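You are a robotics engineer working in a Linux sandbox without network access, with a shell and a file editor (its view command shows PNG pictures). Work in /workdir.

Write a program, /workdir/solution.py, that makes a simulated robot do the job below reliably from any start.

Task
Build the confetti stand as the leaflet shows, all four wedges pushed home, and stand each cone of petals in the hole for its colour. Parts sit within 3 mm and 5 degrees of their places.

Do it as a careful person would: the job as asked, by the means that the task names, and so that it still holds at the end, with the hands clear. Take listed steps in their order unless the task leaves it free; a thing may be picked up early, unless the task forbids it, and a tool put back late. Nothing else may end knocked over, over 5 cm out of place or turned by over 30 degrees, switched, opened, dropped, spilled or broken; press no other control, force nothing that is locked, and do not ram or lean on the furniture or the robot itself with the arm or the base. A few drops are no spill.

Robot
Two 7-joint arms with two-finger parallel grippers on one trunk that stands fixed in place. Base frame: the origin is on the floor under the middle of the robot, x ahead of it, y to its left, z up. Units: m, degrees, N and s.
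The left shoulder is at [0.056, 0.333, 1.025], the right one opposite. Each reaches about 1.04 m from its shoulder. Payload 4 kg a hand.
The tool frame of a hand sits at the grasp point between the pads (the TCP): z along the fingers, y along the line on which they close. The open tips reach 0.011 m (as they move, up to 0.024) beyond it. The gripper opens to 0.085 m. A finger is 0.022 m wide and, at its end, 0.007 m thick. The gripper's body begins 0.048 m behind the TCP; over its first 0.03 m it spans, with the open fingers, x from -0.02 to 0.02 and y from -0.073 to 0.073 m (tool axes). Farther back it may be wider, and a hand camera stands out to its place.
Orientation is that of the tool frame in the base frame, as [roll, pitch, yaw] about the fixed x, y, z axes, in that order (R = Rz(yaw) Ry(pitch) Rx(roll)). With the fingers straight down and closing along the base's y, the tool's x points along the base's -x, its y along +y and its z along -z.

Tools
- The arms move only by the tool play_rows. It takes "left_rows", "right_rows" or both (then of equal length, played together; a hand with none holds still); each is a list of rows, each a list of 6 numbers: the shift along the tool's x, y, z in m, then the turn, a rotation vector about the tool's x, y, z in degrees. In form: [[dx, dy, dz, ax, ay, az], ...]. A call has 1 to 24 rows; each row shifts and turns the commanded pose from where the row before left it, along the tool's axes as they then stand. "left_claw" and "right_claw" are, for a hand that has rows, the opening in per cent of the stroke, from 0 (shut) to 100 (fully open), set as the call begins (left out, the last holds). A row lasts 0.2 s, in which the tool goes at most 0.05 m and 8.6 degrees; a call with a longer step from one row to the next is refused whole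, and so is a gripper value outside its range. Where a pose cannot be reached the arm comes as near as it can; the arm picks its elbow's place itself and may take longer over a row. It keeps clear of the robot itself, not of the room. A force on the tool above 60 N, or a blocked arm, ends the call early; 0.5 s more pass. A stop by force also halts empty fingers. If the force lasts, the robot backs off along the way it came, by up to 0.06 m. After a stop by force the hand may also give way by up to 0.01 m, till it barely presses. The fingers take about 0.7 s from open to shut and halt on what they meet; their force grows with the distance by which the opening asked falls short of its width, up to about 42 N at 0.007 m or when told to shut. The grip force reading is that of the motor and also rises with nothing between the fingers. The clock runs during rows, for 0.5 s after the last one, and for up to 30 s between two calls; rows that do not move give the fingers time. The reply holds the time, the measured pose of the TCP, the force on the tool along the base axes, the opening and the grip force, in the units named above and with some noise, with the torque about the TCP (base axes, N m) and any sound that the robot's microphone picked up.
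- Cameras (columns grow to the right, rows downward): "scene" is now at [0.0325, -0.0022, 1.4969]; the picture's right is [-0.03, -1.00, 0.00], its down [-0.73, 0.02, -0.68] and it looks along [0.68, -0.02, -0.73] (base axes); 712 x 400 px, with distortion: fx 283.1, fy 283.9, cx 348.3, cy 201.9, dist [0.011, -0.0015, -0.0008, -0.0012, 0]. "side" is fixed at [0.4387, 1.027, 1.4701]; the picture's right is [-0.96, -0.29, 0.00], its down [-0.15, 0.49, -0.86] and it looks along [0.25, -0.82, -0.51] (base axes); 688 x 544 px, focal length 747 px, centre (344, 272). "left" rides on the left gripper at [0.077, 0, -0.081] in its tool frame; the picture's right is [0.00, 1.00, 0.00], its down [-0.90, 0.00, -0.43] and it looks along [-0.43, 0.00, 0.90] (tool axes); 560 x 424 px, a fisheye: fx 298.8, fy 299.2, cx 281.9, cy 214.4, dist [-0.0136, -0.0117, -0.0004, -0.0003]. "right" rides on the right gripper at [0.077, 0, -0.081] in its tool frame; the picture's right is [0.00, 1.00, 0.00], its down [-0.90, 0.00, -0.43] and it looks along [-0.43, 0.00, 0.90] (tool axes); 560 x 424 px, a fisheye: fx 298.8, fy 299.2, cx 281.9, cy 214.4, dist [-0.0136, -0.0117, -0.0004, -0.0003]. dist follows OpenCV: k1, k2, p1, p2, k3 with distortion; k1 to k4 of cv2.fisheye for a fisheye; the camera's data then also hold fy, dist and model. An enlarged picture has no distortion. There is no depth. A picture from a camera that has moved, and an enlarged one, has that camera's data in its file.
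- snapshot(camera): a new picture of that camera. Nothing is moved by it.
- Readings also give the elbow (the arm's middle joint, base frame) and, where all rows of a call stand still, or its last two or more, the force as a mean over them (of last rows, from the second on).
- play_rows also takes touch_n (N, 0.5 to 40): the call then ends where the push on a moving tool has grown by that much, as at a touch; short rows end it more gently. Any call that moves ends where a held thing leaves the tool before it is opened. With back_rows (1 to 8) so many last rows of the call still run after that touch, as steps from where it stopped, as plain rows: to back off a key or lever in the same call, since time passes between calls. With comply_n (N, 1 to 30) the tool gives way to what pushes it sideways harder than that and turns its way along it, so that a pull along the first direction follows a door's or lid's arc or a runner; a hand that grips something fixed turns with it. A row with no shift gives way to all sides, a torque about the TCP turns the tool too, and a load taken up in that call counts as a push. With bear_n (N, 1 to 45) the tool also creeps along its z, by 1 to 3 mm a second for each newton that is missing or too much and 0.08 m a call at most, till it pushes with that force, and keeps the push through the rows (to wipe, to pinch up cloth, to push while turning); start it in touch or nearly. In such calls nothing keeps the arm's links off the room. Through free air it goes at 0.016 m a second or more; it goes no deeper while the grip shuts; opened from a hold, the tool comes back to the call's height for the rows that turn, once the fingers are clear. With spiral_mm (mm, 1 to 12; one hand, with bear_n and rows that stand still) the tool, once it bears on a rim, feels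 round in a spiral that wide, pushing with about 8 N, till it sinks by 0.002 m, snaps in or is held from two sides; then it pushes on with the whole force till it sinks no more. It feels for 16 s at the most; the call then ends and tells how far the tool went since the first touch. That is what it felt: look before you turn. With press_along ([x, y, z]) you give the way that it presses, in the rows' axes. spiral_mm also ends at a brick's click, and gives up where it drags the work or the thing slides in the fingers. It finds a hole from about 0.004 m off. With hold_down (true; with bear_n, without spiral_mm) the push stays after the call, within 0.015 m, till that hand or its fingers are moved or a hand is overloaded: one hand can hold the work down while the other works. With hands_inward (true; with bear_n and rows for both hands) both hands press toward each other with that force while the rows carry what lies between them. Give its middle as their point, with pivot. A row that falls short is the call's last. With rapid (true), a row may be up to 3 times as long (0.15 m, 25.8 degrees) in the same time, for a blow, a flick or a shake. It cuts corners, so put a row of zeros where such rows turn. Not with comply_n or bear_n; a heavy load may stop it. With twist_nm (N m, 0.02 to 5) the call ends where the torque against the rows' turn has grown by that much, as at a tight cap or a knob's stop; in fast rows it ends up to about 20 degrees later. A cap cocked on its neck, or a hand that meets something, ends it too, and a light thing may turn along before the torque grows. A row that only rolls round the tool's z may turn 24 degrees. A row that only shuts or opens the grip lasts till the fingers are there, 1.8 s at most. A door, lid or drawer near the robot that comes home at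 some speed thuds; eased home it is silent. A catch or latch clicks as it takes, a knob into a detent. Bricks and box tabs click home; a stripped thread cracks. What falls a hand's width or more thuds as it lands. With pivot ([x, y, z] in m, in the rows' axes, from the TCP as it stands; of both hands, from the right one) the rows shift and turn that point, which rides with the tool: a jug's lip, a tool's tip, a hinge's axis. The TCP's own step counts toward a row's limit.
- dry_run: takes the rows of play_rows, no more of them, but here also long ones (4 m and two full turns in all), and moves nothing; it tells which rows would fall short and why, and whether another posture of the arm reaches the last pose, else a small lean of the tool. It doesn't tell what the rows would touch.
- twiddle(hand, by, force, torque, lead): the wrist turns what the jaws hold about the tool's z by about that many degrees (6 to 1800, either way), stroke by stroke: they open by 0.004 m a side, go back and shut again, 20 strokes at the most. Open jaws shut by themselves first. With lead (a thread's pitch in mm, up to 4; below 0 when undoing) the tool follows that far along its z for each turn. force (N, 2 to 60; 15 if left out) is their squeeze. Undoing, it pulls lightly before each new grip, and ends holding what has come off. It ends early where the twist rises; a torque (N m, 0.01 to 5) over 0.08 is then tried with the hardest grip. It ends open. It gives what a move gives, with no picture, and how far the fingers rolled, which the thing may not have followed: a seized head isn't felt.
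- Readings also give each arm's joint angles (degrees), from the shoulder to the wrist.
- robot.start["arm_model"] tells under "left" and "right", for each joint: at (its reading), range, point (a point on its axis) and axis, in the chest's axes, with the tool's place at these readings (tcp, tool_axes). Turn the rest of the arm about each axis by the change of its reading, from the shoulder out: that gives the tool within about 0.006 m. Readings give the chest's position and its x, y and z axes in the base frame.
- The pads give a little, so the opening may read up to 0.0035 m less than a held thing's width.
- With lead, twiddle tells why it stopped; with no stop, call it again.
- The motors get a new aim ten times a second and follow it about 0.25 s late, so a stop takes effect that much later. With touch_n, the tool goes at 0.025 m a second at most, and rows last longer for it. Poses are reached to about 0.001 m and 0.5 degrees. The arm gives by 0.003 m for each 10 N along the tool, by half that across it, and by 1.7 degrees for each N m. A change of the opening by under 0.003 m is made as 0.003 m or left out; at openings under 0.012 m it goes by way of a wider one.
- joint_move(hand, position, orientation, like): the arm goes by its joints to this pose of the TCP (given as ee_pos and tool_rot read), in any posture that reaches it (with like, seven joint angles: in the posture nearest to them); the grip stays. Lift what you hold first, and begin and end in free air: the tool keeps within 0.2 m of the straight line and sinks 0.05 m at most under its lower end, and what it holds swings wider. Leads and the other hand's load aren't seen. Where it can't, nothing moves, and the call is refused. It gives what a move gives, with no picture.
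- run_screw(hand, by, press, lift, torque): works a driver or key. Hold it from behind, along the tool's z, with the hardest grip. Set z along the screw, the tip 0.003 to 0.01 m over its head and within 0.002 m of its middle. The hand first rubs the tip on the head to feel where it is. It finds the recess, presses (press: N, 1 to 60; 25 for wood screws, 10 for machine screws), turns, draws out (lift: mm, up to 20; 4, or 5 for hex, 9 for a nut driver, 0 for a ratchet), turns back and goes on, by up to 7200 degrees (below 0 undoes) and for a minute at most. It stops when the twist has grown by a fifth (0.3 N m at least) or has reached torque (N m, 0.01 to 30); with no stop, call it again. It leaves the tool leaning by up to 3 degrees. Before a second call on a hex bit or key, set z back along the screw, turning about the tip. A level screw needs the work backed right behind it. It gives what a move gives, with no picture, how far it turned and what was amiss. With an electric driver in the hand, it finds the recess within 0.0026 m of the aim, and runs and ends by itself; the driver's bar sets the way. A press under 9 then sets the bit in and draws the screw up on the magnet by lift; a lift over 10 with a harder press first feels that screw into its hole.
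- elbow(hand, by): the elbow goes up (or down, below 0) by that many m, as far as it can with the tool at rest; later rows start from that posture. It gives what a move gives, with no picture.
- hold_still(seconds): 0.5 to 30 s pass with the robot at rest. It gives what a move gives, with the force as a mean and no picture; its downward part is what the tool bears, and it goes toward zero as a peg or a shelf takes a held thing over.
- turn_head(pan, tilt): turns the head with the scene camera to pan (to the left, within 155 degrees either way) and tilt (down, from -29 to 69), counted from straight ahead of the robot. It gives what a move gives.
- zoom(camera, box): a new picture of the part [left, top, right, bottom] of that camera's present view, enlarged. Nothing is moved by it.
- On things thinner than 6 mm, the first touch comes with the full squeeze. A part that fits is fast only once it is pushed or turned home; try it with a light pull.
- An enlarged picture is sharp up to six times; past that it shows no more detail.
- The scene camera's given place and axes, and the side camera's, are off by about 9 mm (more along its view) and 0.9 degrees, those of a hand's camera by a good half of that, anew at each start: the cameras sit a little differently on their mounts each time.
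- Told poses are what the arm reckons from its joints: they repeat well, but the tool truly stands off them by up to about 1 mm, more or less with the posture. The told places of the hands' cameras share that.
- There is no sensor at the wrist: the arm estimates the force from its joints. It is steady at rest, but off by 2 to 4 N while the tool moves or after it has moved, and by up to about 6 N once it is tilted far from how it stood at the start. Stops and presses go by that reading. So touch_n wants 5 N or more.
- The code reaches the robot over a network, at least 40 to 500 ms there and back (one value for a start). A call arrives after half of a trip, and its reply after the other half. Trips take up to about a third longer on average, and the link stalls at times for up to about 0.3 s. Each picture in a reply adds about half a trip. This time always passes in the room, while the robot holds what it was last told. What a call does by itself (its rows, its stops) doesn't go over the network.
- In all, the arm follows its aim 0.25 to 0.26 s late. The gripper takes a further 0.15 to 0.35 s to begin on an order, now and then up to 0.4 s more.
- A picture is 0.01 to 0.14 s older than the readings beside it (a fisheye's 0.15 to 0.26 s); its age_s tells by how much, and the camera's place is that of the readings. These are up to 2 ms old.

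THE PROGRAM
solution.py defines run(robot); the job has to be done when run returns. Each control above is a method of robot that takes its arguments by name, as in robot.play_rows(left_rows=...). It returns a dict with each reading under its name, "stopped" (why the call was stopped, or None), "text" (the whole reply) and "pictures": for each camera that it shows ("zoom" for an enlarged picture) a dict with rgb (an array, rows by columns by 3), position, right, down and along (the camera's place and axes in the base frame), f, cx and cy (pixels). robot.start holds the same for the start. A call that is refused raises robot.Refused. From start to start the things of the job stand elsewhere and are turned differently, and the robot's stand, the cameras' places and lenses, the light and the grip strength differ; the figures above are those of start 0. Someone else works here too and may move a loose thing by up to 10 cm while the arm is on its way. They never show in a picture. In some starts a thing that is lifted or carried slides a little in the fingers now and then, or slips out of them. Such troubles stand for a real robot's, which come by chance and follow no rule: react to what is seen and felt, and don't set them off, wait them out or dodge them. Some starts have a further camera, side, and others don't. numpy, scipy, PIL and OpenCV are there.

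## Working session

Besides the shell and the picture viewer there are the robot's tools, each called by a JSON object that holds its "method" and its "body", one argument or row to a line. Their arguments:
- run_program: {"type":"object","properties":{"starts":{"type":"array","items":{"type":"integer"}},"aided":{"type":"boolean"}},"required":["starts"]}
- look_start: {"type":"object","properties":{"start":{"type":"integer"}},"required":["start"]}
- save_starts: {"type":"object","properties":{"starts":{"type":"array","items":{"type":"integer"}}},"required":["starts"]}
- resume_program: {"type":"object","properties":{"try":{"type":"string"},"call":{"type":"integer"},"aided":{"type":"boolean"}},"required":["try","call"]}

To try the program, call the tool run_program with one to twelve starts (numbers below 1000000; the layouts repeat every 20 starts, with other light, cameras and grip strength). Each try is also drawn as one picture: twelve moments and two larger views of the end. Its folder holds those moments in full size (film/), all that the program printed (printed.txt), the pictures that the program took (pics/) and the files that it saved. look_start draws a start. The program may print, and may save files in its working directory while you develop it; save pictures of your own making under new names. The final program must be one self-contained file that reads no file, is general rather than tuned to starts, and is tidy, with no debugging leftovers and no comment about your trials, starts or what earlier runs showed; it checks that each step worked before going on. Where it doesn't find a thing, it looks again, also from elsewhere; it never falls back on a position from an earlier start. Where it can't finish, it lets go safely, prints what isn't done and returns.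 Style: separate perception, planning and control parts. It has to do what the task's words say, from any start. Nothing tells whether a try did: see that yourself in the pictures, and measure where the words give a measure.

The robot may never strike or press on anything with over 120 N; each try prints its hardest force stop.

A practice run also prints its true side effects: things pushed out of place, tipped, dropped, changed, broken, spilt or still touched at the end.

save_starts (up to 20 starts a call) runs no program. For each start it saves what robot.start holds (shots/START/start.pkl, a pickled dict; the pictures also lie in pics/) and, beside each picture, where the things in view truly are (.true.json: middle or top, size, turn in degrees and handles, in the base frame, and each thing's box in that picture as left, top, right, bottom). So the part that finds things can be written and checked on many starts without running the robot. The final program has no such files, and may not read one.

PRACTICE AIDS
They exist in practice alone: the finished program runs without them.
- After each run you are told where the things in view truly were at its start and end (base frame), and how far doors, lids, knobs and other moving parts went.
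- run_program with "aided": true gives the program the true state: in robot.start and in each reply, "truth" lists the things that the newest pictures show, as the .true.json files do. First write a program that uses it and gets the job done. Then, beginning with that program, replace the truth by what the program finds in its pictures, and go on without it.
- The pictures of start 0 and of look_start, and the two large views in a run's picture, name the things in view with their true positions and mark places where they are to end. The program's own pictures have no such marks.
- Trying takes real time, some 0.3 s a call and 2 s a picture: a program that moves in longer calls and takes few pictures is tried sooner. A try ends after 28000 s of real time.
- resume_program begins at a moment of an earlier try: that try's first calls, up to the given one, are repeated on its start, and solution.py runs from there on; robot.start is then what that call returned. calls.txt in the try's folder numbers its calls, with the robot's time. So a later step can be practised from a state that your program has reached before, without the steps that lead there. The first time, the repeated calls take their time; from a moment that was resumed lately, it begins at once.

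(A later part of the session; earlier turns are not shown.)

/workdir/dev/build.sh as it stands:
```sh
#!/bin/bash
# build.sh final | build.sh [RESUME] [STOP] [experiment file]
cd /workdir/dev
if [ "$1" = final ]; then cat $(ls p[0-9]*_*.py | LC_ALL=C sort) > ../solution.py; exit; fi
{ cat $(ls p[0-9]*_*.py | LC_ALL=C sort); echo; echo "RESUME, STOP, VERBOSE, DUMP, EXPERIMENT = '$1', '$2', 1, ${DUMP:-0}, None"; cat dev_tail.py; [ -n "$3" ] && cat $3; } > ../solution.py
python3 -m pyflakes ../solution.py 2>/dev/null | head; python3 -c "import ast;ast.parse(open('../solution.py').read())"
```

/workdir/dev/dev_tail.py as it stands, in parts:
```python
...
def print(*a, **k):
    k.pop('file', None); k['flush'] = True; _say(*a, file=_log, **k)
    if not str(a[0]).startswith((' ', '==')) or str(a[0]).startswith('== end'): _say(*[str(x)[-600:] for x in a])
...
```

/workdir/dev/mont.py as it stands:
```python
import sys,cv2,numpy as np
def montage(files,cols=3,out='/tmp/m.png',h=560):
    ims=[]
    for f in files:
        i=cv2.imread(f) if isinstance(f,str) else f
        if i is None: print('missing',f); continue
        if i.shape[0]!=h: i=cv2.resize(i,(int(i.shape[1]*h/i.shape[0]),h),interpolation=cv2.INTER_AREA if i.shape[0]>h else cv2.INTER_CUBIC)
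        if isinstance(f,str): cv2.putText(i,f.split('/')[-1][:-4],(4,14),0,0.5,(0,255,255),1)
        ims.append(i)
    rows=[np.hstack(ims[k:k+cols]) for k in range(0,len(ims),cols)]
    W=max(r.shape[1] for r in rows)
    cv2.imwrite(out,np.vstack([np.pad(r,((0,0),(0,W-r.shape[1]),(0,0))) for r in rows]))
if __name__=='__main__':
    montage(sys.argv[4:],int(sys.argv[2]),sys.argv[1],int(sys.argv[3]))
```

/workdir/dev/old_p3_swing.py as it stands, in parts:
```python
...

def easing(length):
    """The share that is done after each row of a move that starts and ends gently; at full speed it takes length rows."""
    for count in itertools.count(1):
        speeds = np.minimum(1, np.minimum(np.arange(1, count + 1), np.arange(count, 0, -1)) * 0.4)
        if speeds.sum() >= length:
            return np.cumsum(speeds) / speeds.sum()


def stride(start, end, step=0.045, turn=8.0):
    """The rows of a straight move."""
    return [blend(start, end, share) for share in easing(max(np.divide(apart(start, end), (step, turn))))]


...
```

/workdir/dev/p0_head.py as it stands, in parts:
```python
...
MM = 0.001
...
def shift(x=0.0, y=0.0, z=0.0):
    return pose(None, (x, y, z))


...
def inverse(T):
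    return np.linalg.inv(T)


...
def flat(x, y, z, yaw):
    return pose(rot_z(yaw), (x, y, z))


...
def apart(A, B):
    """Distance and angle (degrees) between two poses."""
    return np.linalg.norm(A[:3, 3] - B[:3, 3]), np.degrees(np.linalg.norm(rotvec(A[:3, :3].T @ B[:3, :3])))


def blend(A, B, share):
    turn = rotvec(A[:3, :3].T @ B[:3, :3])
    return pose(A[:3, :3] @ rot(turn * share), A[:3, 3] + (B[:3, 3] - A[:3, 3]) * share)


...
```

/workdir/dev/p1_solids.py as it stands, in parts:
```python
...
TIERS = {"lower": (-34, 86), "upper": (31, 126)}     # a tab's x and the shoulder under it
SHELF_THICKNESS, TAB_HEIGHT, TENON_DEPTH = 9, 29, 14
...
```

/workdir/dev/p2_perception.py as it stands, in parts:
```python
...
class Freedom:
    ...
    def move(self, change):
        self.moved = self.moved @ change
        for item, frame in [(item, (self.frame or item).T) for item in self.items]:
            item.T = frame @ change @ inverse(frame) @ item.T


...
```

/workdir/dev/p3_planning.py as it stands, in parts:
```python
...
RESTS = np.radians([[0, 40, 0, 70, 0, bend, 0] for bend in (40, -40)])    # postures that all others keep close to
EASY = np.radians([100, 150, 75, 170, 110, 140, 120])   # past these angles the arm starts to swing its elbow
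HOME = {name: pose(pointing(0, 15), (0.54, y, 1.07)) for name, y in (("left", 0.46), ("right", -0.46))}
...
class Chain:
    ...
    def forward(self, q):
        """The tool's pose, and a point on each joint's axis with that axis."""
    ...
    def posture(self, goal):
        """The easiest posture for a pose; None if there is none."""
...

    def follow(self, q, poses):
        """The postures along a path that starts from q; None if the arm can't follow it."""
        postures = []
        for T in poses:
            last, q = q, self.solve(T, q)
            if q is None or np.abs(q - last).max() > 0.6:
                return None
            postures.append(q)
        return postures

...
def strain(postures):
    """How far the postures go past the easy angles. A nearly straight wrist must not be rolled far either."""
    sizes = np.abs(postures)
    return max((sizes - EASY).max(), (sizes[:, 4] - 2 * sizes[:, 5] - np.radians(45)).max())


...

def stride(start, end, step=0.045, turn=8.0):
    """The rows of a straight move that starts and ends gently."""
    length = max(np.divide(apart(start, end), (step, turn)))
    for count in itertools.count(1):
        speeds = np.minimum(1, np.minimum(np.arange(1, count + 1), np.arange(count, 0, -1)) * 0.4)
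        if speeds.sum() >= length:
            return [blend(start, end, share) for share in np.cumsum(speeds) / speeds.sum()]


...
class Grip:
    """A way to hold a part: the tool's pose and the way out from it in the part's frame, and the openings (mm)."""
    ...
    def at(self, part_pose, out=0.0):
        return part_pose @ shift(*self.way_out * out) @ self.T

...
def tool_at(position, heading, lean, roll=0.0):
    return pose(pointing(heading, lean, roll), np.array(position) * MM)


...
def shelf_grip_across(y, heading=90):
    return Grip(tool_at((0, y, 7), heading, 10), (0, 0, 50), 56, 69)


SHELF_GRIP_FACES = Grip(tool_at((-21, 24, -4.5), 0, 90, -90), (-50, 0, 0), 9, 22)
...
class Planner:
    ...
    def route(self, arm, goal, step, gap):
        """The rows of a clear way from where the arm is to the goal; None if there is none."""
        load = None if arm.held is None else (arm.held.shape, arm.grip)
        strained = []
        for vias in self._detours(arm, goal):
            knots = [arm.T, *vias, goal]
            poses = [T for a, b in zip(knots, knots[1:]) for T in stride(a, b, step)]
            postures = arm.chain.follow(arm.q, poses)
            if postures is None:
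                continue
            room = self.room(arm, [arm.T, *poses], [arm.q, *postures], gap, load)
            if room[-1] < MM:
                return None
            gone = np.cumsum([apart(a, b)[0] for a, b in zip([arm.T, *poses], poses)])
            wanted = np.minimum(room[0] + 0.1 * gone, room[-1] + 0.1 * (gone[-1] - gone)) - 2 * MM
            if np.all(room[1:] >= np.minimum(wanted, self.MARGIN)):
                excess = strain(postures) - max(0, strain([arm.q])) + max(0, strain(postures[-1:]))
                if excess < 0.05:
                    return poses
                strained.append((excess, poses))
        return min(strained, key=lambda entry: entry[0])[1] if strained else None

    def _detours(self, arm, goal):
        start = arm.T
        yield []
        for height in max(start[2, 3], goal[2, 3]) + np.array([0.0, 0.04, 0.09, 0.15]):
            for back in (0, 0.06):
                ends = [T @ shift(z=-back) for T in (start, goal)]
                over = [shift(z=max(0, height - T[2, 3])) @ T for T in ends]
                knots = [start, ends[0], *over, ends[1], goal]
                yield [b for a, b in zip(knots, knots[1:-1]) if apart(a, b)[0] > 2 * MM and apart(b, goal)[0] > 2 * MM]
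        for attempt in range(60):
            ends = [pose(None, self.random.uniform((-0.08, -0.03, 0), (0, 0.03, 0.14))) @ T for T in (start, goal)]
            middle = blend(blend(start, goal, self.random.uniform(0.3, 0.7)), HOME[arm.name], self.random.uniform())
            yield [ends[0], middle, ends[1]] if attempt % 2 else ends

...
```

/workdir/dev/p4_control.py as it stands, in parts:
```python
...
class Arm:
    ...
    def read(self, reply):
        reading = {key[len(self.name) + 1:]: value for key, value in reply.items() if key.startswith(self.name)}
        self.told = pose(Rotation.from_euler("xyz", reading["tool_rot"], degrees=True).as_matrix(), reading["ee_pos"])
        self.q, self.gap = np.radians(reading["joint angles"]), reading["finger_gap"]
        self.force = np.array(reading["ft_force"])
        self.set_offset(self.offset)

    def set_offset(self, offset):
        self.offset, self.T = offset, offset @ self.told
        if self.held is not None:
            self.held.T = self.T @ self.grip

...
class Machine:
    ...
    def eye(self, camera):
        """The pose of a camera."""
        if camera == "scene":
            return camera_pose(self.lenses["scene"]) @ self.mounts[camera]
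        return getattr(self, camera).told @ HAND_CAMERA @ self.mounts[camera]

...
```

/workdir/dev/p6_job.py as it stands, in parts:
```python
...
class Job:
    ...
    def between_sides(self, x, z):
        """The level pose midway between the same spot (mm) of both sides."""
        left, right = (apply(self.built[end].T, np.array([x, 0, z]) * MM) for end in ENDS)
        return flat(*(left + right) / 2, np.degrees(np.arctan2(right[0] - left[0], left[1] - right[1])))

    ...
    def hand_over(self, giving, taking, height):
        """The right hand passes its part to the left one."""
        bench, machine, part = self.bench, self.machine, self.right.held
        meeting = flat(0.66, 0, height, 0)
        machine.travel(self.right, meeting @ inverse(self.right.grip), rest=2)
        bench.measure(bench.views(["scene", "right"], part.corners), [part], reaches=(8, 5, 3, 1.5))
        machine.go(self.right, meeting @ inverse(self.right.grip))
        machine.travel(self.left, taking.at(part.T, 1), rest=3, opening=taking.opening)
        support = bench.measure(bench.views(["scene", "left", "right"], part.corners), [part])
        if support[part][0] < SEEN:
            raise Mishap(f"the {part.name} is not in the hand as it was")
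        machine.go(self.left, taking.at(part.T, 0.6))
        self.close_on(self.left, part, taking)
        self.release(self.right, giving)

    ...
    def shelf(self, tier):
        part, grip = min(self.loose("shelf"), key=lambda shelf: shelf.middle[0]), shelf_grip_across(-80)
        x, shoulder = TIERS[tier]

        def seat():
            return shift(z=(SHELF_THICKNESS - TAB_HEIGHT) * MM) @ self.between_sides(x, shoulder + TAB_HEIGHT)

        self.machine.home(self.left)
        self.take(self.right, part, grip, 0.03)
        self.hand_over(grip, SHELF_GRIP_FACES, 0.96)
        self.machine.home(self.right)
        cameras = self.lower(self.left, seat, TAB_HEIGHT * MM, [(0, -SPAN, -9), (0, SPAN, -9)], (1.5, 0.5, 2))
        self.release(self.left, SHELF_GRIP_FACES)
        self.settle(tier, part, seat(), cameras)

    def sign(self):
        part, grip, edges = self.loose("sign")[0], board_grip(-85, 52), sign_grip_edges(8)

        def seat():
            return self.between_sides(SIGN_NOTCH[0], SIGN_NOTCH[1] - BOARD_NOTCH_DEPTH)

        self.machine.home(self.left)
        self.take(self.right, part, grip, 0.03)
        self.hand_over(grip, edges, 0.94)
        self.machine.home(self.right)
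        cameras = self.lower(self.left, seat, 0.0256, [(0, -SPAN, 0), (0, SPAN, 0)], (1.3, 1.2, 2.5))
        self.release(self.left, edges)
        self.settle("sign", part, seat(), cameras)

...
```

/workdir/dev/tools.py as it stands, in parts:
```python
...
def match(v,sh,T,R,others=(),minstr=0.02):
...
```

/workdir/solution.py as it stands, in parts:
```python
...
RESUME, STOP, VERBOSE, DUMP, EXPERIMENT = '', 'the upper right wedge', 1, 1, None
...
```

```bash
cd /workdir/dev && cat >> off.py <<'EOF'
def load(f):
    class U(pickle.Unpickler):
        def persistent_load(s,k): return None if k=='robot' else globals()[k.replace('class:','')]
    return U(open(f if f.startswith('/') else '/workdir/runs/'+f,'rb')).load()
def put(arm,T,q=None):
    arm.told=arm.aim=T; arm.q=arm.chain.posture(T) if q is None else q; arm.set_offset(np.eye(4))
def deg(q): return np.degrees(q).round().astype(int)
EOF
cat > t10.py <<'EOF'
from off import *
job=load('016_start0/ck0126.pkl'); L,R=job.machine.arms; ch=L.chain
q0=ch.posture(HOME['left'])
def seat(tier):
    x,sh=TIERS[tier]; return shift(z=(SHELF_THICKNESS-TAB_HEIGHT)*MM)@job.between_sides(x,sh+TAB_HEIGHT)
for meet in (flat(0.66,0,0.96,0),flat(0.70,0.04,1.0,0),flat(0.66,0.06,0.98,-20)):
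 for roll in (-90,90):
  for heading in (0,-15,-30):
    g=Grip(tool_at((-21,24,-4.5),heading,90,roll),(-50,0,0),9,22)
    out=[]; q,T=q0,HOME['left']
    for T2 in (g.at(meet,1),g.at(meet),g.at(shift(z=0.045)@seat('upper')),g.at(seat('upper'),1),HOME['left']):
        P=ch.follow(q,stride(T,T2))
        if P is None: out.append('none'); break
        q,T=P[-1],T2; out.append(f'{deg(q)} {deg(strain(P))}')
    print(meet[:3,3],roll,heading,*[out[i] for i in (0,2,4) if i<len(out)])
EOF
python3 t10.py
```

```text
[0.66 0.   0.96] -90 0 none
[0.66 0.   0.96] -90 -15 none
[0.66 0.   0.96] -90 -30 none
[0.66 0.   0.96] 90 0 [ 59  55   6 119 124  83 -88] 14 [ 45  64  11  88 135  62 -77] 25 [-26  16 -11  85  -1  64  16] 22
[0.66 0.   0.96] 90 -15 [ 49  55   6 129 150  91 -96] 40 [ 37  62  11  96 162  65 -93] 52 [-23  16  -6  86  -3  64  18] 47
[0.66 0.   0.96] 90 -30 none
[0.7  0.04 1.  ] -90 0 none
[0.7  0.04 1.  ] -90 -15 none
[0.7  0.04 1.  ] -90 -30 [   1   52  -26  130 -169   84  109] 59 [   6   65  -24   96 -166   64  105] 56 none
[0.7  0.04 1.  ] 90 0 [ 51  48   7 121 133  79 -86] 23 [ 44  64  10  88 135  63 -77] 27 [-28  16 -13  85   0  64  16] 22
[0.7  0.04 1.  ] 90 -15 [ 39  48   7 129 160  85 -94] 50 [ 35  61   8  96 162  66 -90] 54 [-25  16 -10  86  -2  64  17] 48
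[0.7  0.04 1.  ] 90 -30 none
[0.66 0.06 0.98] -90 0 none
[0.66 0.06 0.98] -90 -15 [ -11   56  -27  135 -152   86  113] 42 none
[0.66 0.06 0.98] -90 -30 [ -23   56  -29  125 -125   69  102] 15 [   2   67  -30   95 -165   63  111] 55 none
[0.66 0.06 0.98] 90 0 none
[0.66 0.06 0.98] 90 -15 none
[0.66 0.06 0.98] 90 -30 none
```

```bash
cd /workdir/dev && cat > t10.py <<'EOF'
from off import *
job=load('016_start0/ck0126.pkl'); L,R=job.machine.arms; ch=L.chain
q0=ch.posture(HOME['left'])
def seat(tier):
    x,sh=TIERS[tier]; return shift(z=(SHELF_THICKNESS-TAB_HEIGHT)*MM)@job.between_sides(x,sh+TAB_HEIGHT)
def swing(q,T,T2):
    e=ch.posture(T2); return [ch.forward(q+(e-q)*s)[0] for s in np.linspace(0,1,25)[1:]],e
for meet in (flat(0.66,0,0.96,0),flat(0.70,0.04,1.0,0)):
 for roll in (-90,90):
  for heading in (0,-15,-30):
    g=Grip(tool_at((-21,24,-4.5),heading,90,roll),(-50,0,0),9,22)
    out=[]; q,T=q0,HOME['left']
    for T2 in (g.at(meet,1),g.at(meet),g.at(shift(z=0.045)@seat('upper')),g.at(seat('upper'),1),HOME['left']):
        rows,e=swing(q,T,T2) if apart(T,T2)[1]>20 else (stride(T,T2),None)
        P=ch.follow(q,rows)
        if P is None: out.append(f'none {deg(e)}'); break
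        q,T=P[-1],T2; out.append(f'{deg(q)} {deg(strain(P))} {"" if e is None else deg(e)}')
    print(meet[:3,3],roll,heading,*[out[i] for i in (0,2,4) if i<len(out)])
EOF
python3 t10.py
```

```text
[0.66 0.   0.96] -90 0 [  38   58  -22  119  -48 -101  -74] -21 [ 44  56 -13 119 -51 -95 -79] [ 29  65 -15  87 -36 -75 -62] -48  [-30  16 -15  85   0  64  15] -39 [-16  15   2  86  -6  65  20]
[0.66 0.   0.96] -90 -15 [  10   70  -48  128  -12 -111  -48] -23 [  18   63  -36  128  -19 -107  -62] [  4  73 -44  94  -4 -74 -47] -28  [-35  17 -23  85   3  64  13] -34 [-16  15   2  86  -6  65  20]
[0.66 0.   0.96] -90 -30 [-15  91 -70 131  14 -88 -14] -5 [ -7  74 -52 132  11 -93 -39] [-16  90 -72  95  17 -52 -23] -3  [-39  18 -29  85   6  65  10] -8 [-16  15   2  86  -6  65  20]
[0.66 0.   0.96] 90 0 [ 98  82  69 121 -46 -31  47] -2 [ 62  55  11 120 -56 -79  90] [ 74  88  73  89 -46 -22  51] -2  [ 22  21  58  87 -28  70  39] -5 [-16  15   2  86  -6  65  20]
[0.66 0.   0.96] 90 -15 [ 82  70  54 130 -28 -67  44] -18 [ 60  56  21 130 -31 -84  73] [ 62  76  55  97 -20 -52  47] -20  [  2  16  28  87 -15  66  28] -24 [-16  15   2  86  -6  65  20]
[0.66 0.   0.96] 90 -30 [ 63  66  46 134  -8 -94  48] -29 [ 55  61  34 134  -6 -96  60] [ 49  72  48  98   0 -71  45] -27  [-12  15   8  86  -8  65  22] -30 [-16  15   2  86  -6  65  20]
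[0.7  0.04 1.  ] -90 0 [ 27  53 -27 120 -40 -97 -68] -19 [ 34  50 -16 121 -43 -91 -74] [ 25  66 -22  87 -33 -77 -58] -51  [-28  16 -13  85   0  64  16] -37 [-16  15   2  86  -6  65  20]
[0.7  0.04 1.  ] -90 -15 [ -2  65 -53 128  -9 -99 -45] -22 [  8  56 -36 128 -14 -96 -61] [  2  75 -48  94  -3 -75 -43] -24  [-34  17 -21  85   3  64  13] -31 [-16  15   2  86  -6  65  20]
[0.7  0.04 1.  ] -90 -30 [-25  87 -77 129   9 -74 -13] 2 [-17  67 -55 129  12 -79 -42] [-17  94 -76  95  16 -51 -18] 2  [-38  18 -27  85   5  64  11] -4 [-16  15   2  86  -6  65  20]
[0.7  0.04 1.  ] 90 0 [ 89  73  69 123 -34 -39  45] -6 [ 58  49  18 122 -47 -73  88] [ 73  87  73  89 -46 -22  52] -2  [ 22  21  58  87 -28  70  39] -4 [-16  15   2  86  -6  65  20]
[0.7  0.04 1.  ] 90 -15 [ 80  75  71 131 -12 -66  26] -4 [ 71  60  52 130 -17 -72  50] [ 67  85  69  97 -18 -47  30] -4  [  0  16  24  86 -13  66  27] -10 [-16  15   2  86  -6  65  20]
[0.7  0.04 1.  ] 90 -30 [ 45  52  34 131   7 -92  64] -30 [ 38  50  25 131   8 -91  71] [ 40  65  32  97   4 -71  60] -41  [ -8  15  13  86 -10  65  24] -46 [-16  15   2  86  -6  65  20]
```

```bash
cd /workdir/dev && python3 - <<'EOF'
s=open('p3_planning.py').read()
s=s.replace('''    def follow(''','''    def swing(self, start, q, goal, end, step):
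        """The rows of a move from start to goal in which all joints turn evenly from the posture q to the posture end."""
        shares = np.linspace(0, 1, 25)
        poses = [self.forward(q + (end - q) * share)[0] for share in shares]
        first, last = start @ inverse(poses[0]), goal @ inverse(poses[-1])
        gone = np.cumsum([0] + [max(np.divide(apart(a, b), (step, 7.5))) for a, b in zip(poses, poses[1:])])
        return [blend(first, last, share) @ self.forward(q + (end - q) * share)[0]
                for share in np.interp(easing(gone[-1]) * gone[-1], gone, shares)]

    def paths(self, knots, q, step):
        """Yields the rows and postures of ways through the knots: on straight lines, then with even turns of the joints."""
        legs = list(zip(knots, knots[1:]))
        for straight in (True, False)[:1 + any(apart(a, b)[1] > 20 for a, b in legs)]:
            poses, postures = [], [q]
            for a, b in legs:
                end = None if straight or apart(a, b)[1] <= 20 else self.posture(b)
                rows = stride(a, b, step) if end is None else self.swing(a, postures[-1], b, end, step)
                followed = self.follow(postures[-1], rows)
                if followed is None:
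                    break
                poses, postures = poses + rows, postures + followed
            else:
                yield poses, postures[1:]

    def follow(''')
s=s.replace('''    length = max(np.divide(apart(start, end), (step, turn)))
    for count in itertools.count(1):
        speeds = np.minimum(1, np.minimum(np.arange(1, count + 1), np.arange(count, 0, -1)) * 0.4)
        if speeds.sum() >= length:
            return [blend(start, end, share) for share in np.cumsum(speeds) / speeds.sum()]
''','''    return [blend(start, end, share) for share in easing(max(np.divide(apart(start, end), (step, turn))))]
''')
s=s.replace('''def stride(start, end, step=0.045, turn=8.0):
    """The rows of a straight move that starts and ends gently."""
''','''def easing(length):
    """The share that is done after each row of a move that starts and ends gently; at full speed it takes length rows."""
    for count in itertools.count(1):
        speeds = np.minimum(1, np.minimum(np.arange(1, count + 1), np.arange(count, 0, -1)) * 0.4)
        if speeds.sum() >= length:
            return np.cumsum(speeds) / speeds.sum()


def stride(start, end, step=0.045, turn=8.0):
    """The rows of a straight move."""
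''')
a=s.index('        strained = []\n'); b=s.index('    def _detours')
s=s[:a]+'''        strained = []
        for vias in self._detours(arm, goal):
            for poses, postures in arm.chain.paths([arm.T, *vias, goal], arm.q, step):
                room = self.room(arm, [arm.T, *poses], [arm.q, *postures], gap, load)
                if room[-1] < MM and strain(postures[-1:]) < 0:
                    return None
                gone = np.cumsum([apart(a, b)[0] for a, b in zip([arm.T, *poses], poses)])
                wanted = np.minimum(room[0] + 0.1 * gone, max(room[-1], 3 * MM) + 0.1 * (gone[-1] - gone)) - 2 * MM
                if np.all(room[1:] >= np.minimum(wanted, self.MARGIN)):
                    excess = strain(postures) - max(0, strain([arm.q])) + max(0, strain(postures[-1:]))
                    if excess < 0.05:
                        return poses
                    strained.append((excess, poses))
            if len(strained) > 8:
                break
        return min(strained, key=lambda entry: entry[0])[1] if strained else None

'''+s[b:]
s=s.replace("EASY = np.radians([100, 150, 75, 170, 110, 140, 120])","EASY = np.radians([100, 150, 75, 170, 110, 110, 120])")
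open('p3_planning.py','w').write(s)
s=open('p6_job.py').read()
s=s.replace("meeting = flat(0.66, 0, height, 0)","meeting = flat(0.69, 0.02, height, 0)").replace("SHELF_GRIP_FACES, 0.96)","SHELF_GRIP_FACES, 0.98)").replace("edges, 0.94)","edges, 0.96)")
open('p6_job.py','w').write(s)
EOF
cat > t10.py <<'EOF'
from off import *
job=load('016_start0/ck0126.pkl'); L,R=job.machine.arms; ch=L.chain; P=job.planner
put(L,HOME['left']); put(R,HOME['right'])
def seat(tier):
    x,sh=TIERS[tier]; return shift(z=(SHELF_THICKNESS-TAB_HEIGHT)*MM)@job.between_sides(x,sh+TAB_HEIGHT)
meet=flat(0.69,0.02,0.98,0); g=SHELF_GRIP_FACES
print(deg(R.chain.posture(shelf_grip_across(-80).at(meet))),deg(R.chain.posture(shelf_grip_across(-80).at(meet,1))))
for T2 in (g.at(meet,1),g.at(meet),g.at(shift(z=0.045)@seat('upper')),g.at(seat('upper'),1),HOME['left']):
    t=time.time(); rows=P.route(L,T2,0.044,0.022); Q=ch.follow(L.q,rows); put(L,T2,Q[-1]); print(len(rows),deg(Q[-1]),deg(strain(Q)),time.time()-t)
EOF
python3 t10.py; DUMP=1 ./build.sh 016_start0/ck0219.pkl "the sign"
```

```text
AttributeError: 'NoneType' object has no attribute 'degrees'

The above exception was the direct cause of the following exception:

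Traceback (most recent call last):
  File "/workdir/dev/t10.py", line 7, in <module>
    print(deg(R.chain.posture(shelf_grip_across(-80).at(meet))),deg(R.chain.posture(shelf_grip_across(-80).at(meet,1))))
                                                                ~~~^^^^^^^^^^^^^^^^^^^^^^^^^^^^^^^^^^^^^^^^^^^^^^^^^^^^
  File "/workdir/dev/off.py", line 54, in deg
    def deg(q): return np.degrees(q).round().astype(int)
                       ~~~~~~~~~~^^^
TypeError: loop of ufunc does not support argument 0 of type NoneType which has no callable degrees method
```

```bash
cd /workdir/dev && sed -i 's/flat(0.69,0.02,0.98,0)/flat(0.67,0.0,0.965,0)/' t10.py && sed -i 's/meeting = flat(0.69, 0.02, height, 0)/meeting = flat(0.67, 0, height, 0)/; s/SHELF_GRIP_FACES, 0.98)/SHELF_GRIP_FACES, 0.965)/; s/edges, 0.96)/edges, 0.945)/' p6_job.py && python3 t10.py; DUMP=1 ./build.sh 016_start0/ck0219.pkl "the sign"
```

```text
[ 12  52 -19  41   6  84  67] [ 14  52 -16  31   4  94  67]
19 [  36   58  -23  118  -47 -100  -72] -10 0.05100822448730469
3 [ 33  58 -21 112 -42 -93 -69] -12 0.007189273834228516
5 [ 28  65 -17  87 -35 -75 -61] -19 0.011145353317260742
3 [ 31  69 -17  93 -36 -85 -66] -25 0.007987022399902344
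22 [-61  30 -70  84  31  71  -9] -3 0.09284448623657227
```

{"method": "resume_program", "body": {
  "try": "016_start0",
  "call": 219,
  "aided": true
}}

```text
start 0: the program ran to its end; ended at 541 s after 130 calls; force stops 0; side effects: none; picture: runs/017_start0/film.png
truly, at the start (base frame, m): stand base middle [0.778, -0.018, 0.751], turned -90.0 degrees; stand side middle [0.74, -0.25, 0.845], turned -94.0 degrees; stand side middle [0.735, -0.309, 0.845], turned -94.0 degrees; front rail middle [0.702, -0.416, 0.761], turned -9.0 degrees; sign board middle [0.694, -0.466, 0.772], turned -9.0 degrees; cone shelf middle [0.532, -0.019, 0.758], turned -94.0 degrees; locking wedge middle [0.536, -0.241, 0.747], turned 102.0 degrees; locking wedge middle [0.52, -0.298, 0.747], turned -76.0 degrees; cone shelf middle [0.618, -0.025, 0.758], turned -94.0 degrees; locking wedge middle [0.58, -0.251, 0.747], turned 92.0 degrees; locking wedge middle [0.564, -0.299, 0.747], turned -114.0 degrees; confetti cone middle [0.63, 0.387, 0.802], turned -77.0 degrees; confetti cone middle [0.717, 0.334, 0.802], turned -27.0 degrees; confetti cone middle [0.56, 0.37, 0.802], turned 23.0 degrees; confetti cone middle [0.663, 0.247, 0.802], turned 73.0 degrees; confetti cone middle [0.787, 0.35, 0.802], turned 123.0 degrees
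truly, at the end (base frame, m): stand base middle [0.778, -0.018, 0.751], turned -90.0 degrees; stand side middle [0.776, 0.116, 0.847], turned -90.0 degrees; stand side middle [0.777, -0.154, 0.847], turned -90.0 degrees; front rail middle [0.699, -0.019, 0.787], turned 90.0 degrees; sign board middle [0.694, -0.466, 0.772], turned -9.0 degrees; cone shelf middle [0.807, -0.019, 0.892], turned -90.0 degrees; locking wedge middle [0.743, -0.155, 0.864], turned -90.0 degrees; locking wedge middle [0.498, -0.308, 0.748], turned -58.0 degrees; cone shelf middle [0.742, -0.019, 0.852], turned -90.0 degrees; locking wedge middle [0.808, -0.155, 0.904], turned -90.0 degrees; locking wedge middle [0.564, -0.299, 0.747], turned -114.0 degrees; confetti cone middle [0.63, 0.387, 0.802], turned -77.0 degrees; confetti cone middle [0.717, 0.334, 0.802], turned -27.0 degrees; confetti cone middle [0.56, 0.37, 0.802], turned 23.0 degrees; confetti cone middle [0.663, 0.247, 0.802], turned 73.0 degrees; confetti cone middle [0.787, 0.35, 0.802], turned 123.0 degrees
the upper right wedge: the wedge slipped out of the fingers
the upper left wedge: no wedge is within reach
the upper left wedge: no wedge is within reach
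FAILED the upper left wedge Mishap('gave up')
== end t=540 calls=349 real=546 left: 13
```

```bash
cd /workdir && cat > dev/lg <<'EOF'
#!/bin/bash
# lg RUN [from] [to] [width] : compact log
sed -E 's/ M=\[[^]]*\]//; s/play_ //; s/ off[lr]\[[^]]*\]//g; s/ +/ /g; s/\[ /[/g; s/ \]/]/g; s/(left|right)_claw/claw/; s/stopped in row ([0-9]+) \((left|right) hand\)/STOP\1/; s/the force on the tool changed.*/touch/' /workdir/runs/$1/log.txt | awk -v a=${2:-0} -v b=${3:-99999} '{ if (match($0,/#[0-9]+/)) n=substr($0,RSTART+1,RLENGTH-1)+0; else if (match($0,/at call [0-9]+/)) n=substr($0,RSTART+8,RLENGTH-8)+0; if (n>=a && n<=b) print }' | cut -c1-${4:-190}
EOF
chmod +x dev/lg; dev/lg 017_start0 219 345
```

```text
== the upper right wedge at call 219 t=0 real=309
 #220 t=349 l n=17 p=[586. 27.8 1325.3] F=[-0.7 -0.1 -1.7] gap=22.4/0.1 q=[-69 -26 -88 102 -56 -8 -34] 
 #221 t=353 l n=17 p=[539.5 460.1 1069.8] F=[-0.2 -1.6 0.2] gap=22.4/0.1 q=[-50 22 -47 84 15 66 3] 
 #222 t=356 joint l n=0 p=[539.4 460.2 1070.] F=[0.1 -2.6 -1.] gap=22.4/0.1 q=[-17 15 2 86 -6 64 21] 
 #223 t=361 r n=23 {'claw': 27.1} p=[509.9 -310.2 805.9] F=[0.9 0.9 0.4] gap=22.8/0.0 q=[-38 46 -46 137 -32 -32 59] 
 MEASURE #225 ['s', 'r'] wedge:0.96/267
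 #226 t=363 r n=2 p=[509.6 -310.7 792.8] F=[2.3 0.4 0.9] gap=22.8/0.1 q=[-37 48 -45 137 -31 -34 58] 
 #227 t=365 r n=7 {'touch_n': 10} p=[510. -310.2 773.4] F=[1.1 0.8 1.4] gap=22.8/0.0 q=[-36 52 -44 138 -28 -39 57] 
 #228 t=366 r n=1 {'claw': 0.0} p=[510. -310.3 773.5] F=[1.2 0.8 1.5] gap=12.0/41.9 q=[-36 52 -44 138 -28 -39 57] 
 #229 t=368 r n=6 p=[510.4 -310. 804.4] F=[0.2 0.7 0.6] gap=12.0/42.7 q=[-37 46 -46 137 -33 -32 58] 
 #230 t=369 r n=20 p=[509.6 -310. 874.7] F=[0.3 1.2 1.2] gap=0.0/34.4 q=[-38 29 -44 134 -42 -15 62] STOP4: the held thing left the tool; the commanded pose is now the 
the upper right wedge: the wedge slipped out of the fingers
 #231 t=373 r n=8 p=[540.6 -459.5 1071.8] F=[0.6 -1.2 0.5] gap=0.0/34.2 q=[-4 16 20 86 -12 66 26] 
 MEASURE #232 ['s'] carrier:0.60/346
 MEASURE #233 ['s'] base:0.62/203 side:0.73/225 side:0.76/227 rail:0.99/372 shelf:0.80/348 shelf:0.85/348
 MEASURE #234 ['s'] rack:0.81/400
 MEASURE #235 ['s'] holder:0.79/301 sign:0.98/265
 MEASURE #236 ['s'] tray:0.74/271
 MEASURE #237 ['s'] leaflet:0.69/376
 MEASURE #238 ['s'] wedge:0.96/332
 MEASURE #239 ['s'] wedge:0.95/326
 MEASURE #240 ['s'] wedge:0.93/340
 MEASURE #241 ['s'] wedge:0.11/349[-0.1 -3.9 0. -0. -0. 7.7]
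 #243 t=384 r n=13 {'claw': 27.1} p=[567.4 -243.4 807.6] F=[0.4 1.5 1.] gap=22.8/0.0 q=[12 37 -2 127 -24 -19 14] 
 MEASURE #245 ['s', 'r'] wedge:0.94/267
 #246 t=385 r n=2 p=[567.2 -243.2 794.5] F=[-0.5 -0.2 0.8] gap=22.8/0.1 q=[11 39 -3 127 -23 -22 14] 
 #247 t=387 r n=7 {'touch_n': 10} p=[567.3 -243.2 773.5] F=[-0.4 0.4 -0.1] gap=22.8/0.0 q=[10 42 -4 127 -22 -25 12] 
 #248 t=389 r n=1 {'claw': 0.0} p=[567.3 -243.2 773.6] F=[-0.4 0.4 0.1] gap=12.0/41.7 q=[10 42 -4 127 -22 -25 12] 
 #249 t=390 r n=6 p=[567.2 -242.7 803.7] F=[0.7 0.5 2.3] gap=12.0/42.0 q=[12 37 -2 127 -24 -20 14] 
 #250 t=394 r n=13 p=[612.9 -83.4 841.2] F=[0.1 -1.3 -0.5] gap=12.0/42.1 q=[51 53 48 77 -37 58 -42] 
 #251 t=398 r n=13 p=[593.4 -39.4 794.7] F=[-3.6 -0.6 -0.9] gap=12.0/41.9 q=[51 81 62 28 -31 102 -119] 
 #252 t=400 r n=8 {'touch_n': 8} p=[593.6 -39.6 779.6] F=[-1.9 -0.5 -1.7] gap=12.0/41.3 q=[51 82 61 28 -31 101 -119] 
 #253 t=401 r n=1 {'claw': 27.1} p=[593.6 -39.6 779.7] F=[-1.8 -0.5 -1.7] gap=22.8/0.1 q=[51 82 61 28 -31 101 -119] 
 #254 t=402 r n=5 p=[593.8 -39.3 815.8] F=[-3.3 -0.2 -1.3] gap=22.8/0.0 q=[51 80 61 27 -30 104 -118] 
 #255 t=406 r n=14 p=[537.9 -459.7 1070.4] F=[0.5 0. 0.8] gap=22.8/0.0 q=[-5 15 18 87 -12 65 26] 
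 #256 t=410 r n=16 {'claw': 27.1} p=[589.9 -68.1 811.6] F=[2.3 1.4 0.8] gap=22.8/0.0 q=[-2 51 -20 89 -30 38 100] 
 #257 t=411 r n=3 p=[591.1 -66. 814.4] F=[2.7 0.8 0.7] gap=22.8/0.0 q=[-3 51 -21 89 -31 37 101] 
 MEASURE #259 ['s', 'r'] wedge:0.86/412[1.8 -0.5 -0. 0. -0. 1.9]
 #260 t=413 r n=3 p=[592.4 -65.6 799.] F=[2.6 0.6 0.9] gap=22.8/0.0 q=[-3 54 -21 87 -29 38 102] 
 #261 t=415 r n=7 {'touch_n': 10} p=[592.3 -65.6 777.8] F=[2. 1.2 1.2] gap=22.8/0.1 q=[-3 56 -22 87 -29 36 103] 
 #262 t=416 r n=1 {'claw': 0.0} p=[592.3 -65.6 777.8] F=[2. 1.3 1.2] gap=12.0/42.1 q=[-3 56 -22 87 -29 36 103] 
 #263 t=418 r n=6 p=[593.2 -65.5 808.4] F=[2.6 0.7 0.8] gap=12.0/41.5 q=[-3 52 -21 87 -29 39 101] 
 #264 t=421 r n=14 p=[654.2 -133.8 959.2] F=[2. 1.5 1.3] gap=12.0/41.8 q=[-1 34 -11 88 -33 39 72] 
 #265 t=424 r n=14 p=[794.1 -190.8 940.6] F=[1.2 0.5 1.7] gap=12.0/42.2 q=[29 46 30 73 -24 33 3] 
 #266 t=428 l n=16 p=[741.9 -5.6 943.8] F=[-1.1 -0.7 -1.9] gap=22.4/0.1 q=[-14 65 -43 74 -55 32 75] 
 MEASURE #269 ['s', 'r', 'l'] wedge:0.95/337[1.2 -0.6 -0.9 -1.5 0.8 -0.3] side:0.92/653 shelf:0.68/673[0.4 -0.1 -0.2 -0.1 0. -0.2]
 misplacement wedge [0.52 6.01 9.27] [0.2 -5.9 8.8 -1.8 0.8 -0.3]
 #270 t=431 r n=6 p=[793.7 -186.1 932.] F=[0.8 -0.2 -0.4] gap=12.0/42.0 q=[28 45 27 74 -26 30 5] 
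 MEASURE #273 ['s', 'r', 'l'] wedge:0.90/211[-0.6 0.1 0.1 -0. 1.5 -0.3] side:0.93/649 shelf:0.66/672
 misplacement wedge [0.37 0.19 0.74] [-0.3 0.1 0.5 0.1 1.7 -0.4]
 #274 t=433 r n=6 {'touch_n': 8} p=[793.3 -179.5 930.8] F=[-0.9 0. 0.] gap=12.0/41.6 q=[28 45 27 76 -26 26 5] 
 #275 t=435 r n=1 {'claw': 18.8} p=[793.3 -179.7 930.8] F=[-0.5 -0.2 0.3] gap=15.6/0.1 q=[28 45 27 76 -26 26 5] 
 #276 t=436 r n=5 p=[793.4 -179.5 966.1] F=[0.8 0.8 0.5] gap=15.6/0.1 q=[29 43 29 74 -25 31 4] 
 #277 t=438 r n=3 {'claw': 68.2} p=[794.8 -159.9 963.6] F=[0. -1.6 0.3] gap=57.6/0.0 q=[32 46 32 69 -23 37 -1] 
 #278 t=440 r n=10 {'touch_n': 10} p=[794.8 -160. 928.6] F=[0.4 -1. 0.6] gap=57.6/0.0 q=[32 48 30 71 -24 32 0] 
 #279 t=441 r n=1 {'claw': 56.5} p=[794.8 -160. 928.6] F=[0.4 -1. 0.7] gap=47.6/0.1 q=[32 48 30 71 -24 32 0] 
 #280 t=442 r n=1 {'claw': 47.1} p=[794.8 -160. 928.6] F=[0.4 -1. 0.7] gap=39.6/0.0 q=[32 48 30 71 -24 32 0] 
 #281 t=444 r n=1 {'claw': 37.6} p=[794.8 -160. 928.6] F=[0.5 -1. 0.7] gap=31.6/0.1 q=[32 48 30 71 -24 32 0] 
 #282 t=445 r n=1 {'claw': 30.6} p=[794.8 -160. 928.6] F=[0.5 -1.1 0.8] gap=25.6/0.1 q=[32 48 30 71 -24 32 0] 
 #283 t=450 r n=1 {'claw': 0.0} p=[794.8 -160. 928.7] F=[0.4 -1. 0.7] gap=20.8/41.8 q=[32 48 30 71 -23 32 0] 
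 #284 t=452 r n=3 p=[794.8 -160. 928.7] F=[0.9 -1. 0.6] gap=20.8/41.9 q=[32 48 30 71 -23 32 0] 
 #285 t=453 r n=1 {'claw': 37.6} p=[794.8 -160. 928.6] F=[0.5 -1. 0.8] gap=32.0/0.0 q=[32 48 30 71 -23 32 0] 
 #286 t=454 r n=5 p=[795.1 -159.6 964.1] F=[1.4 0.7 0.7] gap=32.0/0.0 q=[32 46 31 68 -22 37 -1] 
 MEASURE #289 ['s', 'r', 'l'] base:0.68/23 side:0.89/523 shelf:0.69/660[0.1 0.6 0.1 -0. -0. -0.1] shelf:0.64/357 wedge:0.87/451
 misplacement wedge [0.28 0.22 0.28] [0.2 -0.2 0.3 0.1 0. -0.2]
== the lower right wedge at call 289 t=454 real=443
 #290 t=458 l n=14 p=[537.8 461.4 1067.6] F=[0.9 -1.1 -1.2] gap=22.4/0.0 q=[-18 15 1 87 -6 64 21] 
 #291 t=463 r n=18 {'claw': 27.1} p=[521.9 -235.2 804.9] F=[0.8 -0.2 0.7] gap=23.2/0.1 q=[-7 38 -24 135 -25 -29 31] 
 MEASURE #293 ['s', 'r'] wedge:1.00/160[0. 0.4 0.1 0. -0. -0.6]
 #294 t=464 r n=2 p=[521.4 -234.8 793.3] F=[1.1 1. 1.4] gap=23.2/0.1 q=[-7 41 -24 135 -24 -31 31] 
 #295 t=466 r n=7 {'touch_n': 10} p=[521.6 -234.7 772.3] F=[0.2 0.2 1.6] gap=23.2/0.0 q=[-7 45 -24 135 -22 -36 30] 
 #296 t=468 r n=1 {'claw': 0.0} p=[521.9 -235. 772.6] F=[0.3 0.3 0.1] gap=12.0/41.3 q=[-7 45 -24 135 -22 -35 30] 
 #297 t=469 r n=6 p=[522. -235.3 803.3] F=[0.5 -0.4 2.2] gap=12.0/41.7 q=[-7 39 -24 135 -24 -29 30] 
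 #298 t=474 r n=15 p=[609.8 -91.3 863.1] F=[1. 0.1 1.9] gap=12.0/41.5 q=[37 45 30 79 -33 57 -32] 
 #299 t=477 r n=15 p=[593.2 -39.8 793.7] F=[-3.1 0.4 -1.1] gap=12.0/41.7 q=[50 80 52 27 -22 102 -121] 
 #300 t=479 r n=8 {'touch_n': 8} p=[593.5 -40.3 778.4] F=[-2.6 -0.4 -1.2] gap=12.0/41.8 q=[50 81 52 27 -22 100 -122] 
 #301 t=480 r n=1 {'claw': 27.1} p=[593.5 -40.3 778.4] F=[-2.7 -0.4 -1.2] gap=22.8/0.0 q=[50 81 52 27 -22 100 -122] 
 #302 t=482 r n=5 p=[592.9 -40.3 813.5] F=[-1.8 -1.6 -0.8] gap=22.8/0.0 q=[50 79 52 27 -21 103 -120] 
 #303 t=486 r n=14 p=[537.4 -457.8 1073.] F=[0.7 -0.5 0.4] gap=22.8/0.0 q=[-12 15 8 86 -8 65 22] 
 #304 t=487 r n=3 p=[539.6 -459. 1072.1] F=[-0.4 -1.5 -0.9] gap=22.8/0.0 q=[-12 15 8 86 -8 65 22] 
 #305 t=491 r n=16 {'claw': 27.1} p=[592.1 -66.3 814.3] F=[3.2 1.6 2.] gap=22.8/0.1 q=[-7 53 -29 88 -19 35 92] 
 MEASURE #307 ['s', 'r'] wedge:0.94/422[0. -0.3 0. -0. 0. 2.3]
 #308 t=492 r n=2 p=[592.7 -67. 798.3] F=[1.9 1.8 1.6] gap=22.8/0.1 q=[-8 56 -30 87 -18 36 94] 
 #309 t=494 r n=7 {'touch_n': 10} p=[592.7 -66.8 777.9] F=[2.7 1.1 2.9] gap=22.8/0.0 q=[-8 58 -30 87 -18 34 95] 
 #310 t=496 r n=1 {'claw': 0.0} p=[592.7 -66.7 778.1] F=[1.6 2. 2.9] gap=12.0/41.6 q=[-8 58 -30 87 -18 34 95] 
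 #311 t=497 r n=6 p=[593.2 -67. 808.8] F=[4. -0.2 1.] gap=12.0/41.5 q=[-8 55 -29 87 -19 36 95] 
 #312 t=501 r n=13 p=[638. -142.1 923.1] F=[1.3 1.5 0.6] gap=12.0/41.7 q=[-7 34 -20 98 -29 24 65] 
 #313 t=504 r n=13 p=[729.8 -190.7 901.3] F=[-0.9 0.8 1.1] gap=12.0/41.7 q=[33 41 29 91 -29 19 8] 
 #314 t=508 l n=16 p=[676.4 -5.5 904.1] F=[-2.9 -3. -0.9] gap=22.4/0.1 q=[-21 69 -53 90 -66 21 96] 
 MEASURE #317 ['s', 'r', 'l'] wedge:0.83/300[0.9 -0.5 -0.9 -1.4 1.4 -0.4] side:0.90/552 shelf:0.71/704[0.3 -0. -0.2 -0.2 0.1 -0.2]
 misplacement wedge [0.84 5.48 9.59] [0.5 -5.5 9.1 -1.6 1.2 -0.1]
 #318 t=510 r n=6 p=[727.7 -185.6 891.6] F=[1.3 1.2 0.1] gap=12.0/41.8 q=[31 41 25 93 -30 15 10] 
 MEASURE #321 ['s', 'r', 'l'] wedge:0.85/162[0.1 0.4 0.7 0.8 0.1 0.1] side:0.90/539 shelf:0.77/701
 misplacement wedge [0.85 0.71 0.74] [-0.8 0.7 0.5 0.8 0.3 0.]
 #322 t=513 r n=6 {'touch_n': 8} p=[728.9 -179.2 891.1] F=[-0.4 -1.3 0.6] gap=12.0/42.2 q=[34 42 27 92 -30 14 8] 
 #323 t=514 r n=1 {'claw': 18.8} p=[728.9 -179.3 890.9] F=[-0.3 -1. 0.9] gap=15.6/0.0 q=[34 42 27 92 -30 14 8] 
 #324 t=516 r n=5 p=[728.7 -179.1 925.8] F=[1.6 1.4 0.2] gap=15.6/0.1 q=[36 39 31 91 -28 20 7] 
 #325 t=517 r n=3 {'claw': 68.2} p=[729.6 -159.9 922.3] F=[-1.3 -0.1 2.] gap=58.0/0.0 q=[39 41 33 87 -27 24 3] 
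 #326 t=520 r n=10 {'touch_n': 10} p=[730. -159.8 887.6] F=[1. -0.2 0.4] gap=58.0/0.0 q=[37 44 30 89 -28 19 4] 
 #327 t=521 r n=1 {'claw': 56.5} p=[730. -159.8 887.8] F=[1. -0.1 0.4] gap=48.0/0.0 q=[37 44 30 89 -28 19 4] 
 #328 t=522 r n=1 {'claw': 47.1} p=[730. -159.8 887.7] F=[1. -0.1 0.4] gap=40.0/0.1 q=[37 44 30 89 -28 19 4] 
 #329 t=523 r n=1 {'claw': 37.6} p=[730. -159.8 887.7] F=[1. -0.2 0.3] gap=32.0/0.1 q=[37 44 30 89 -28 19 4] 
 #330 t=524 r n=1 {'claw': 30.6} p=[730. -159.8 887.7] F=[1. -0.2 0.4] gap=26.0/0.1 q=[37 44 30 89 -28 19 4] 
 #331 t=526 r n=1 {'claw': 0.0} p=[730.3 -159.5 888.4] F=[0.3 0.5 1.6] gap=20.8/41.6 q=[37 44 30 89 -28 19 5] 
 #332 t=527 r n=3 p=[730.3 -159.6 888.4] F=[0.8 0.6 1.8] gap=20.8/42.2 q=[37 44 30 89 -28 19 5] 
 #333 t=528 r n=1 {'claw': 37.6} p=[729.9 -159.8 887.8] F=[-0.6 2.1 1.1] gap=32.0/0.0 q=[37 44 30 89 -28 19 5] 
 #334 t=530 r n=5 p=[730.1 -158.8 923.] F=[1.1 1.3 1.1] gap=32.0/0.0 q=[38 41 33 87 -27 24 3] 
 MEASURE #337 ['s', 'r', 'l'] base:0.81/169[-0.4 -0.3 -0. 0. 0. 0.2] side:0.91/506 rail:0.97/330[-0.4 -0.3 -0.1 0. -0. 0.3] shelf:0.65/386 shelf:0.79/682 wedge:0.93/411[0.2 -0.3 -0. -0.3 0. 
 misplacement wedge [0.18 0.28 0.16] [0.2 -0.3 -0. -0.3 0. 0.]
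== the upper left wedge at call 337 t=530 real=530
 #338 t=533 r n=11 p=[538.6 -460.6 1070.2] F=[-0.8 -0.6 -0.1] gap=32.0/0.0 q=[9 17 37 87 -18 66 31] 
 #339 t=536 joint r n=0 p=[540. -460. 1069.8] F=[1.7 0. -0.4] gap=32.0/0.0 q=[-16 16 2 86 -6 65 20] 
the upper left wedge: no wedge is within reach
 #340 t=540 l n=14 p=[539. 459.7 1068.8] F=[0.4 -0.8 -1.2] gap=22.4/0.1 q=[-17 15 2 86 -6 64 20] 
 MEASURE #341 ['s'] carrier:0.62/346
 MEASURE #342 ['s'] base:0.63/203 side:0.75/228[-0.5 0.2 -0. 0. -0. 0.] side:0.77/221 rail:0.99/372 shelf:0.82/344 shelf:0.84/340 wedge:0.95/205[-0.6 0.2 -0.1 0.1 -0. -0.1] wedge:0.96/205
 MEASURE #343 ['s'] rack:0.81/400
 MEASURE #344 ['s'] holder:0.79/301 sign:0.98/265
 MEASURE #345 ['s'] tray:0.71/271
```

```bash
cd /workdir && python3 dev/mont.py /tmp/a.png 1 330 runs/017_start0/m0241.jpg runs/017_start0/m0273.jpg runs/017_start0/m0289.jpg; dev/lg 017_start0 346 400
```

```text
 MEASURE #346 ['s'] leaflet:0.69/376
 MEASURE #347 ['s'] wedge:0.94/340
 MEASURE #348 ['s'] wedge:0.08/349[-1.2 -2.4 0. 0. 0. 9.4]
the upper left wedge: no wedge is within reach
 Traceback (most recent call last):
 File "solution.py", line 1730, in run
 try: (EXPERIMENT or Job.run)(job)
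 ~~~~~~~~~~~~~~~~~~~~~~~^^^^^
 File "solution.py", line 1346, in run
 self.step()
 ~~~~~~~~~^^
 File "solution.py", line 1723, in _step_logged
 _step(self)
 ~~~~~^^^^^^
 File "solution.py", line 1363, in step
 raise Mishap("gave up")
<run_path>.Mishap: gave up

FAILED the upper left wedge Mishap('gave up')
== end t=540 calls=349 real=546 left: 13
```

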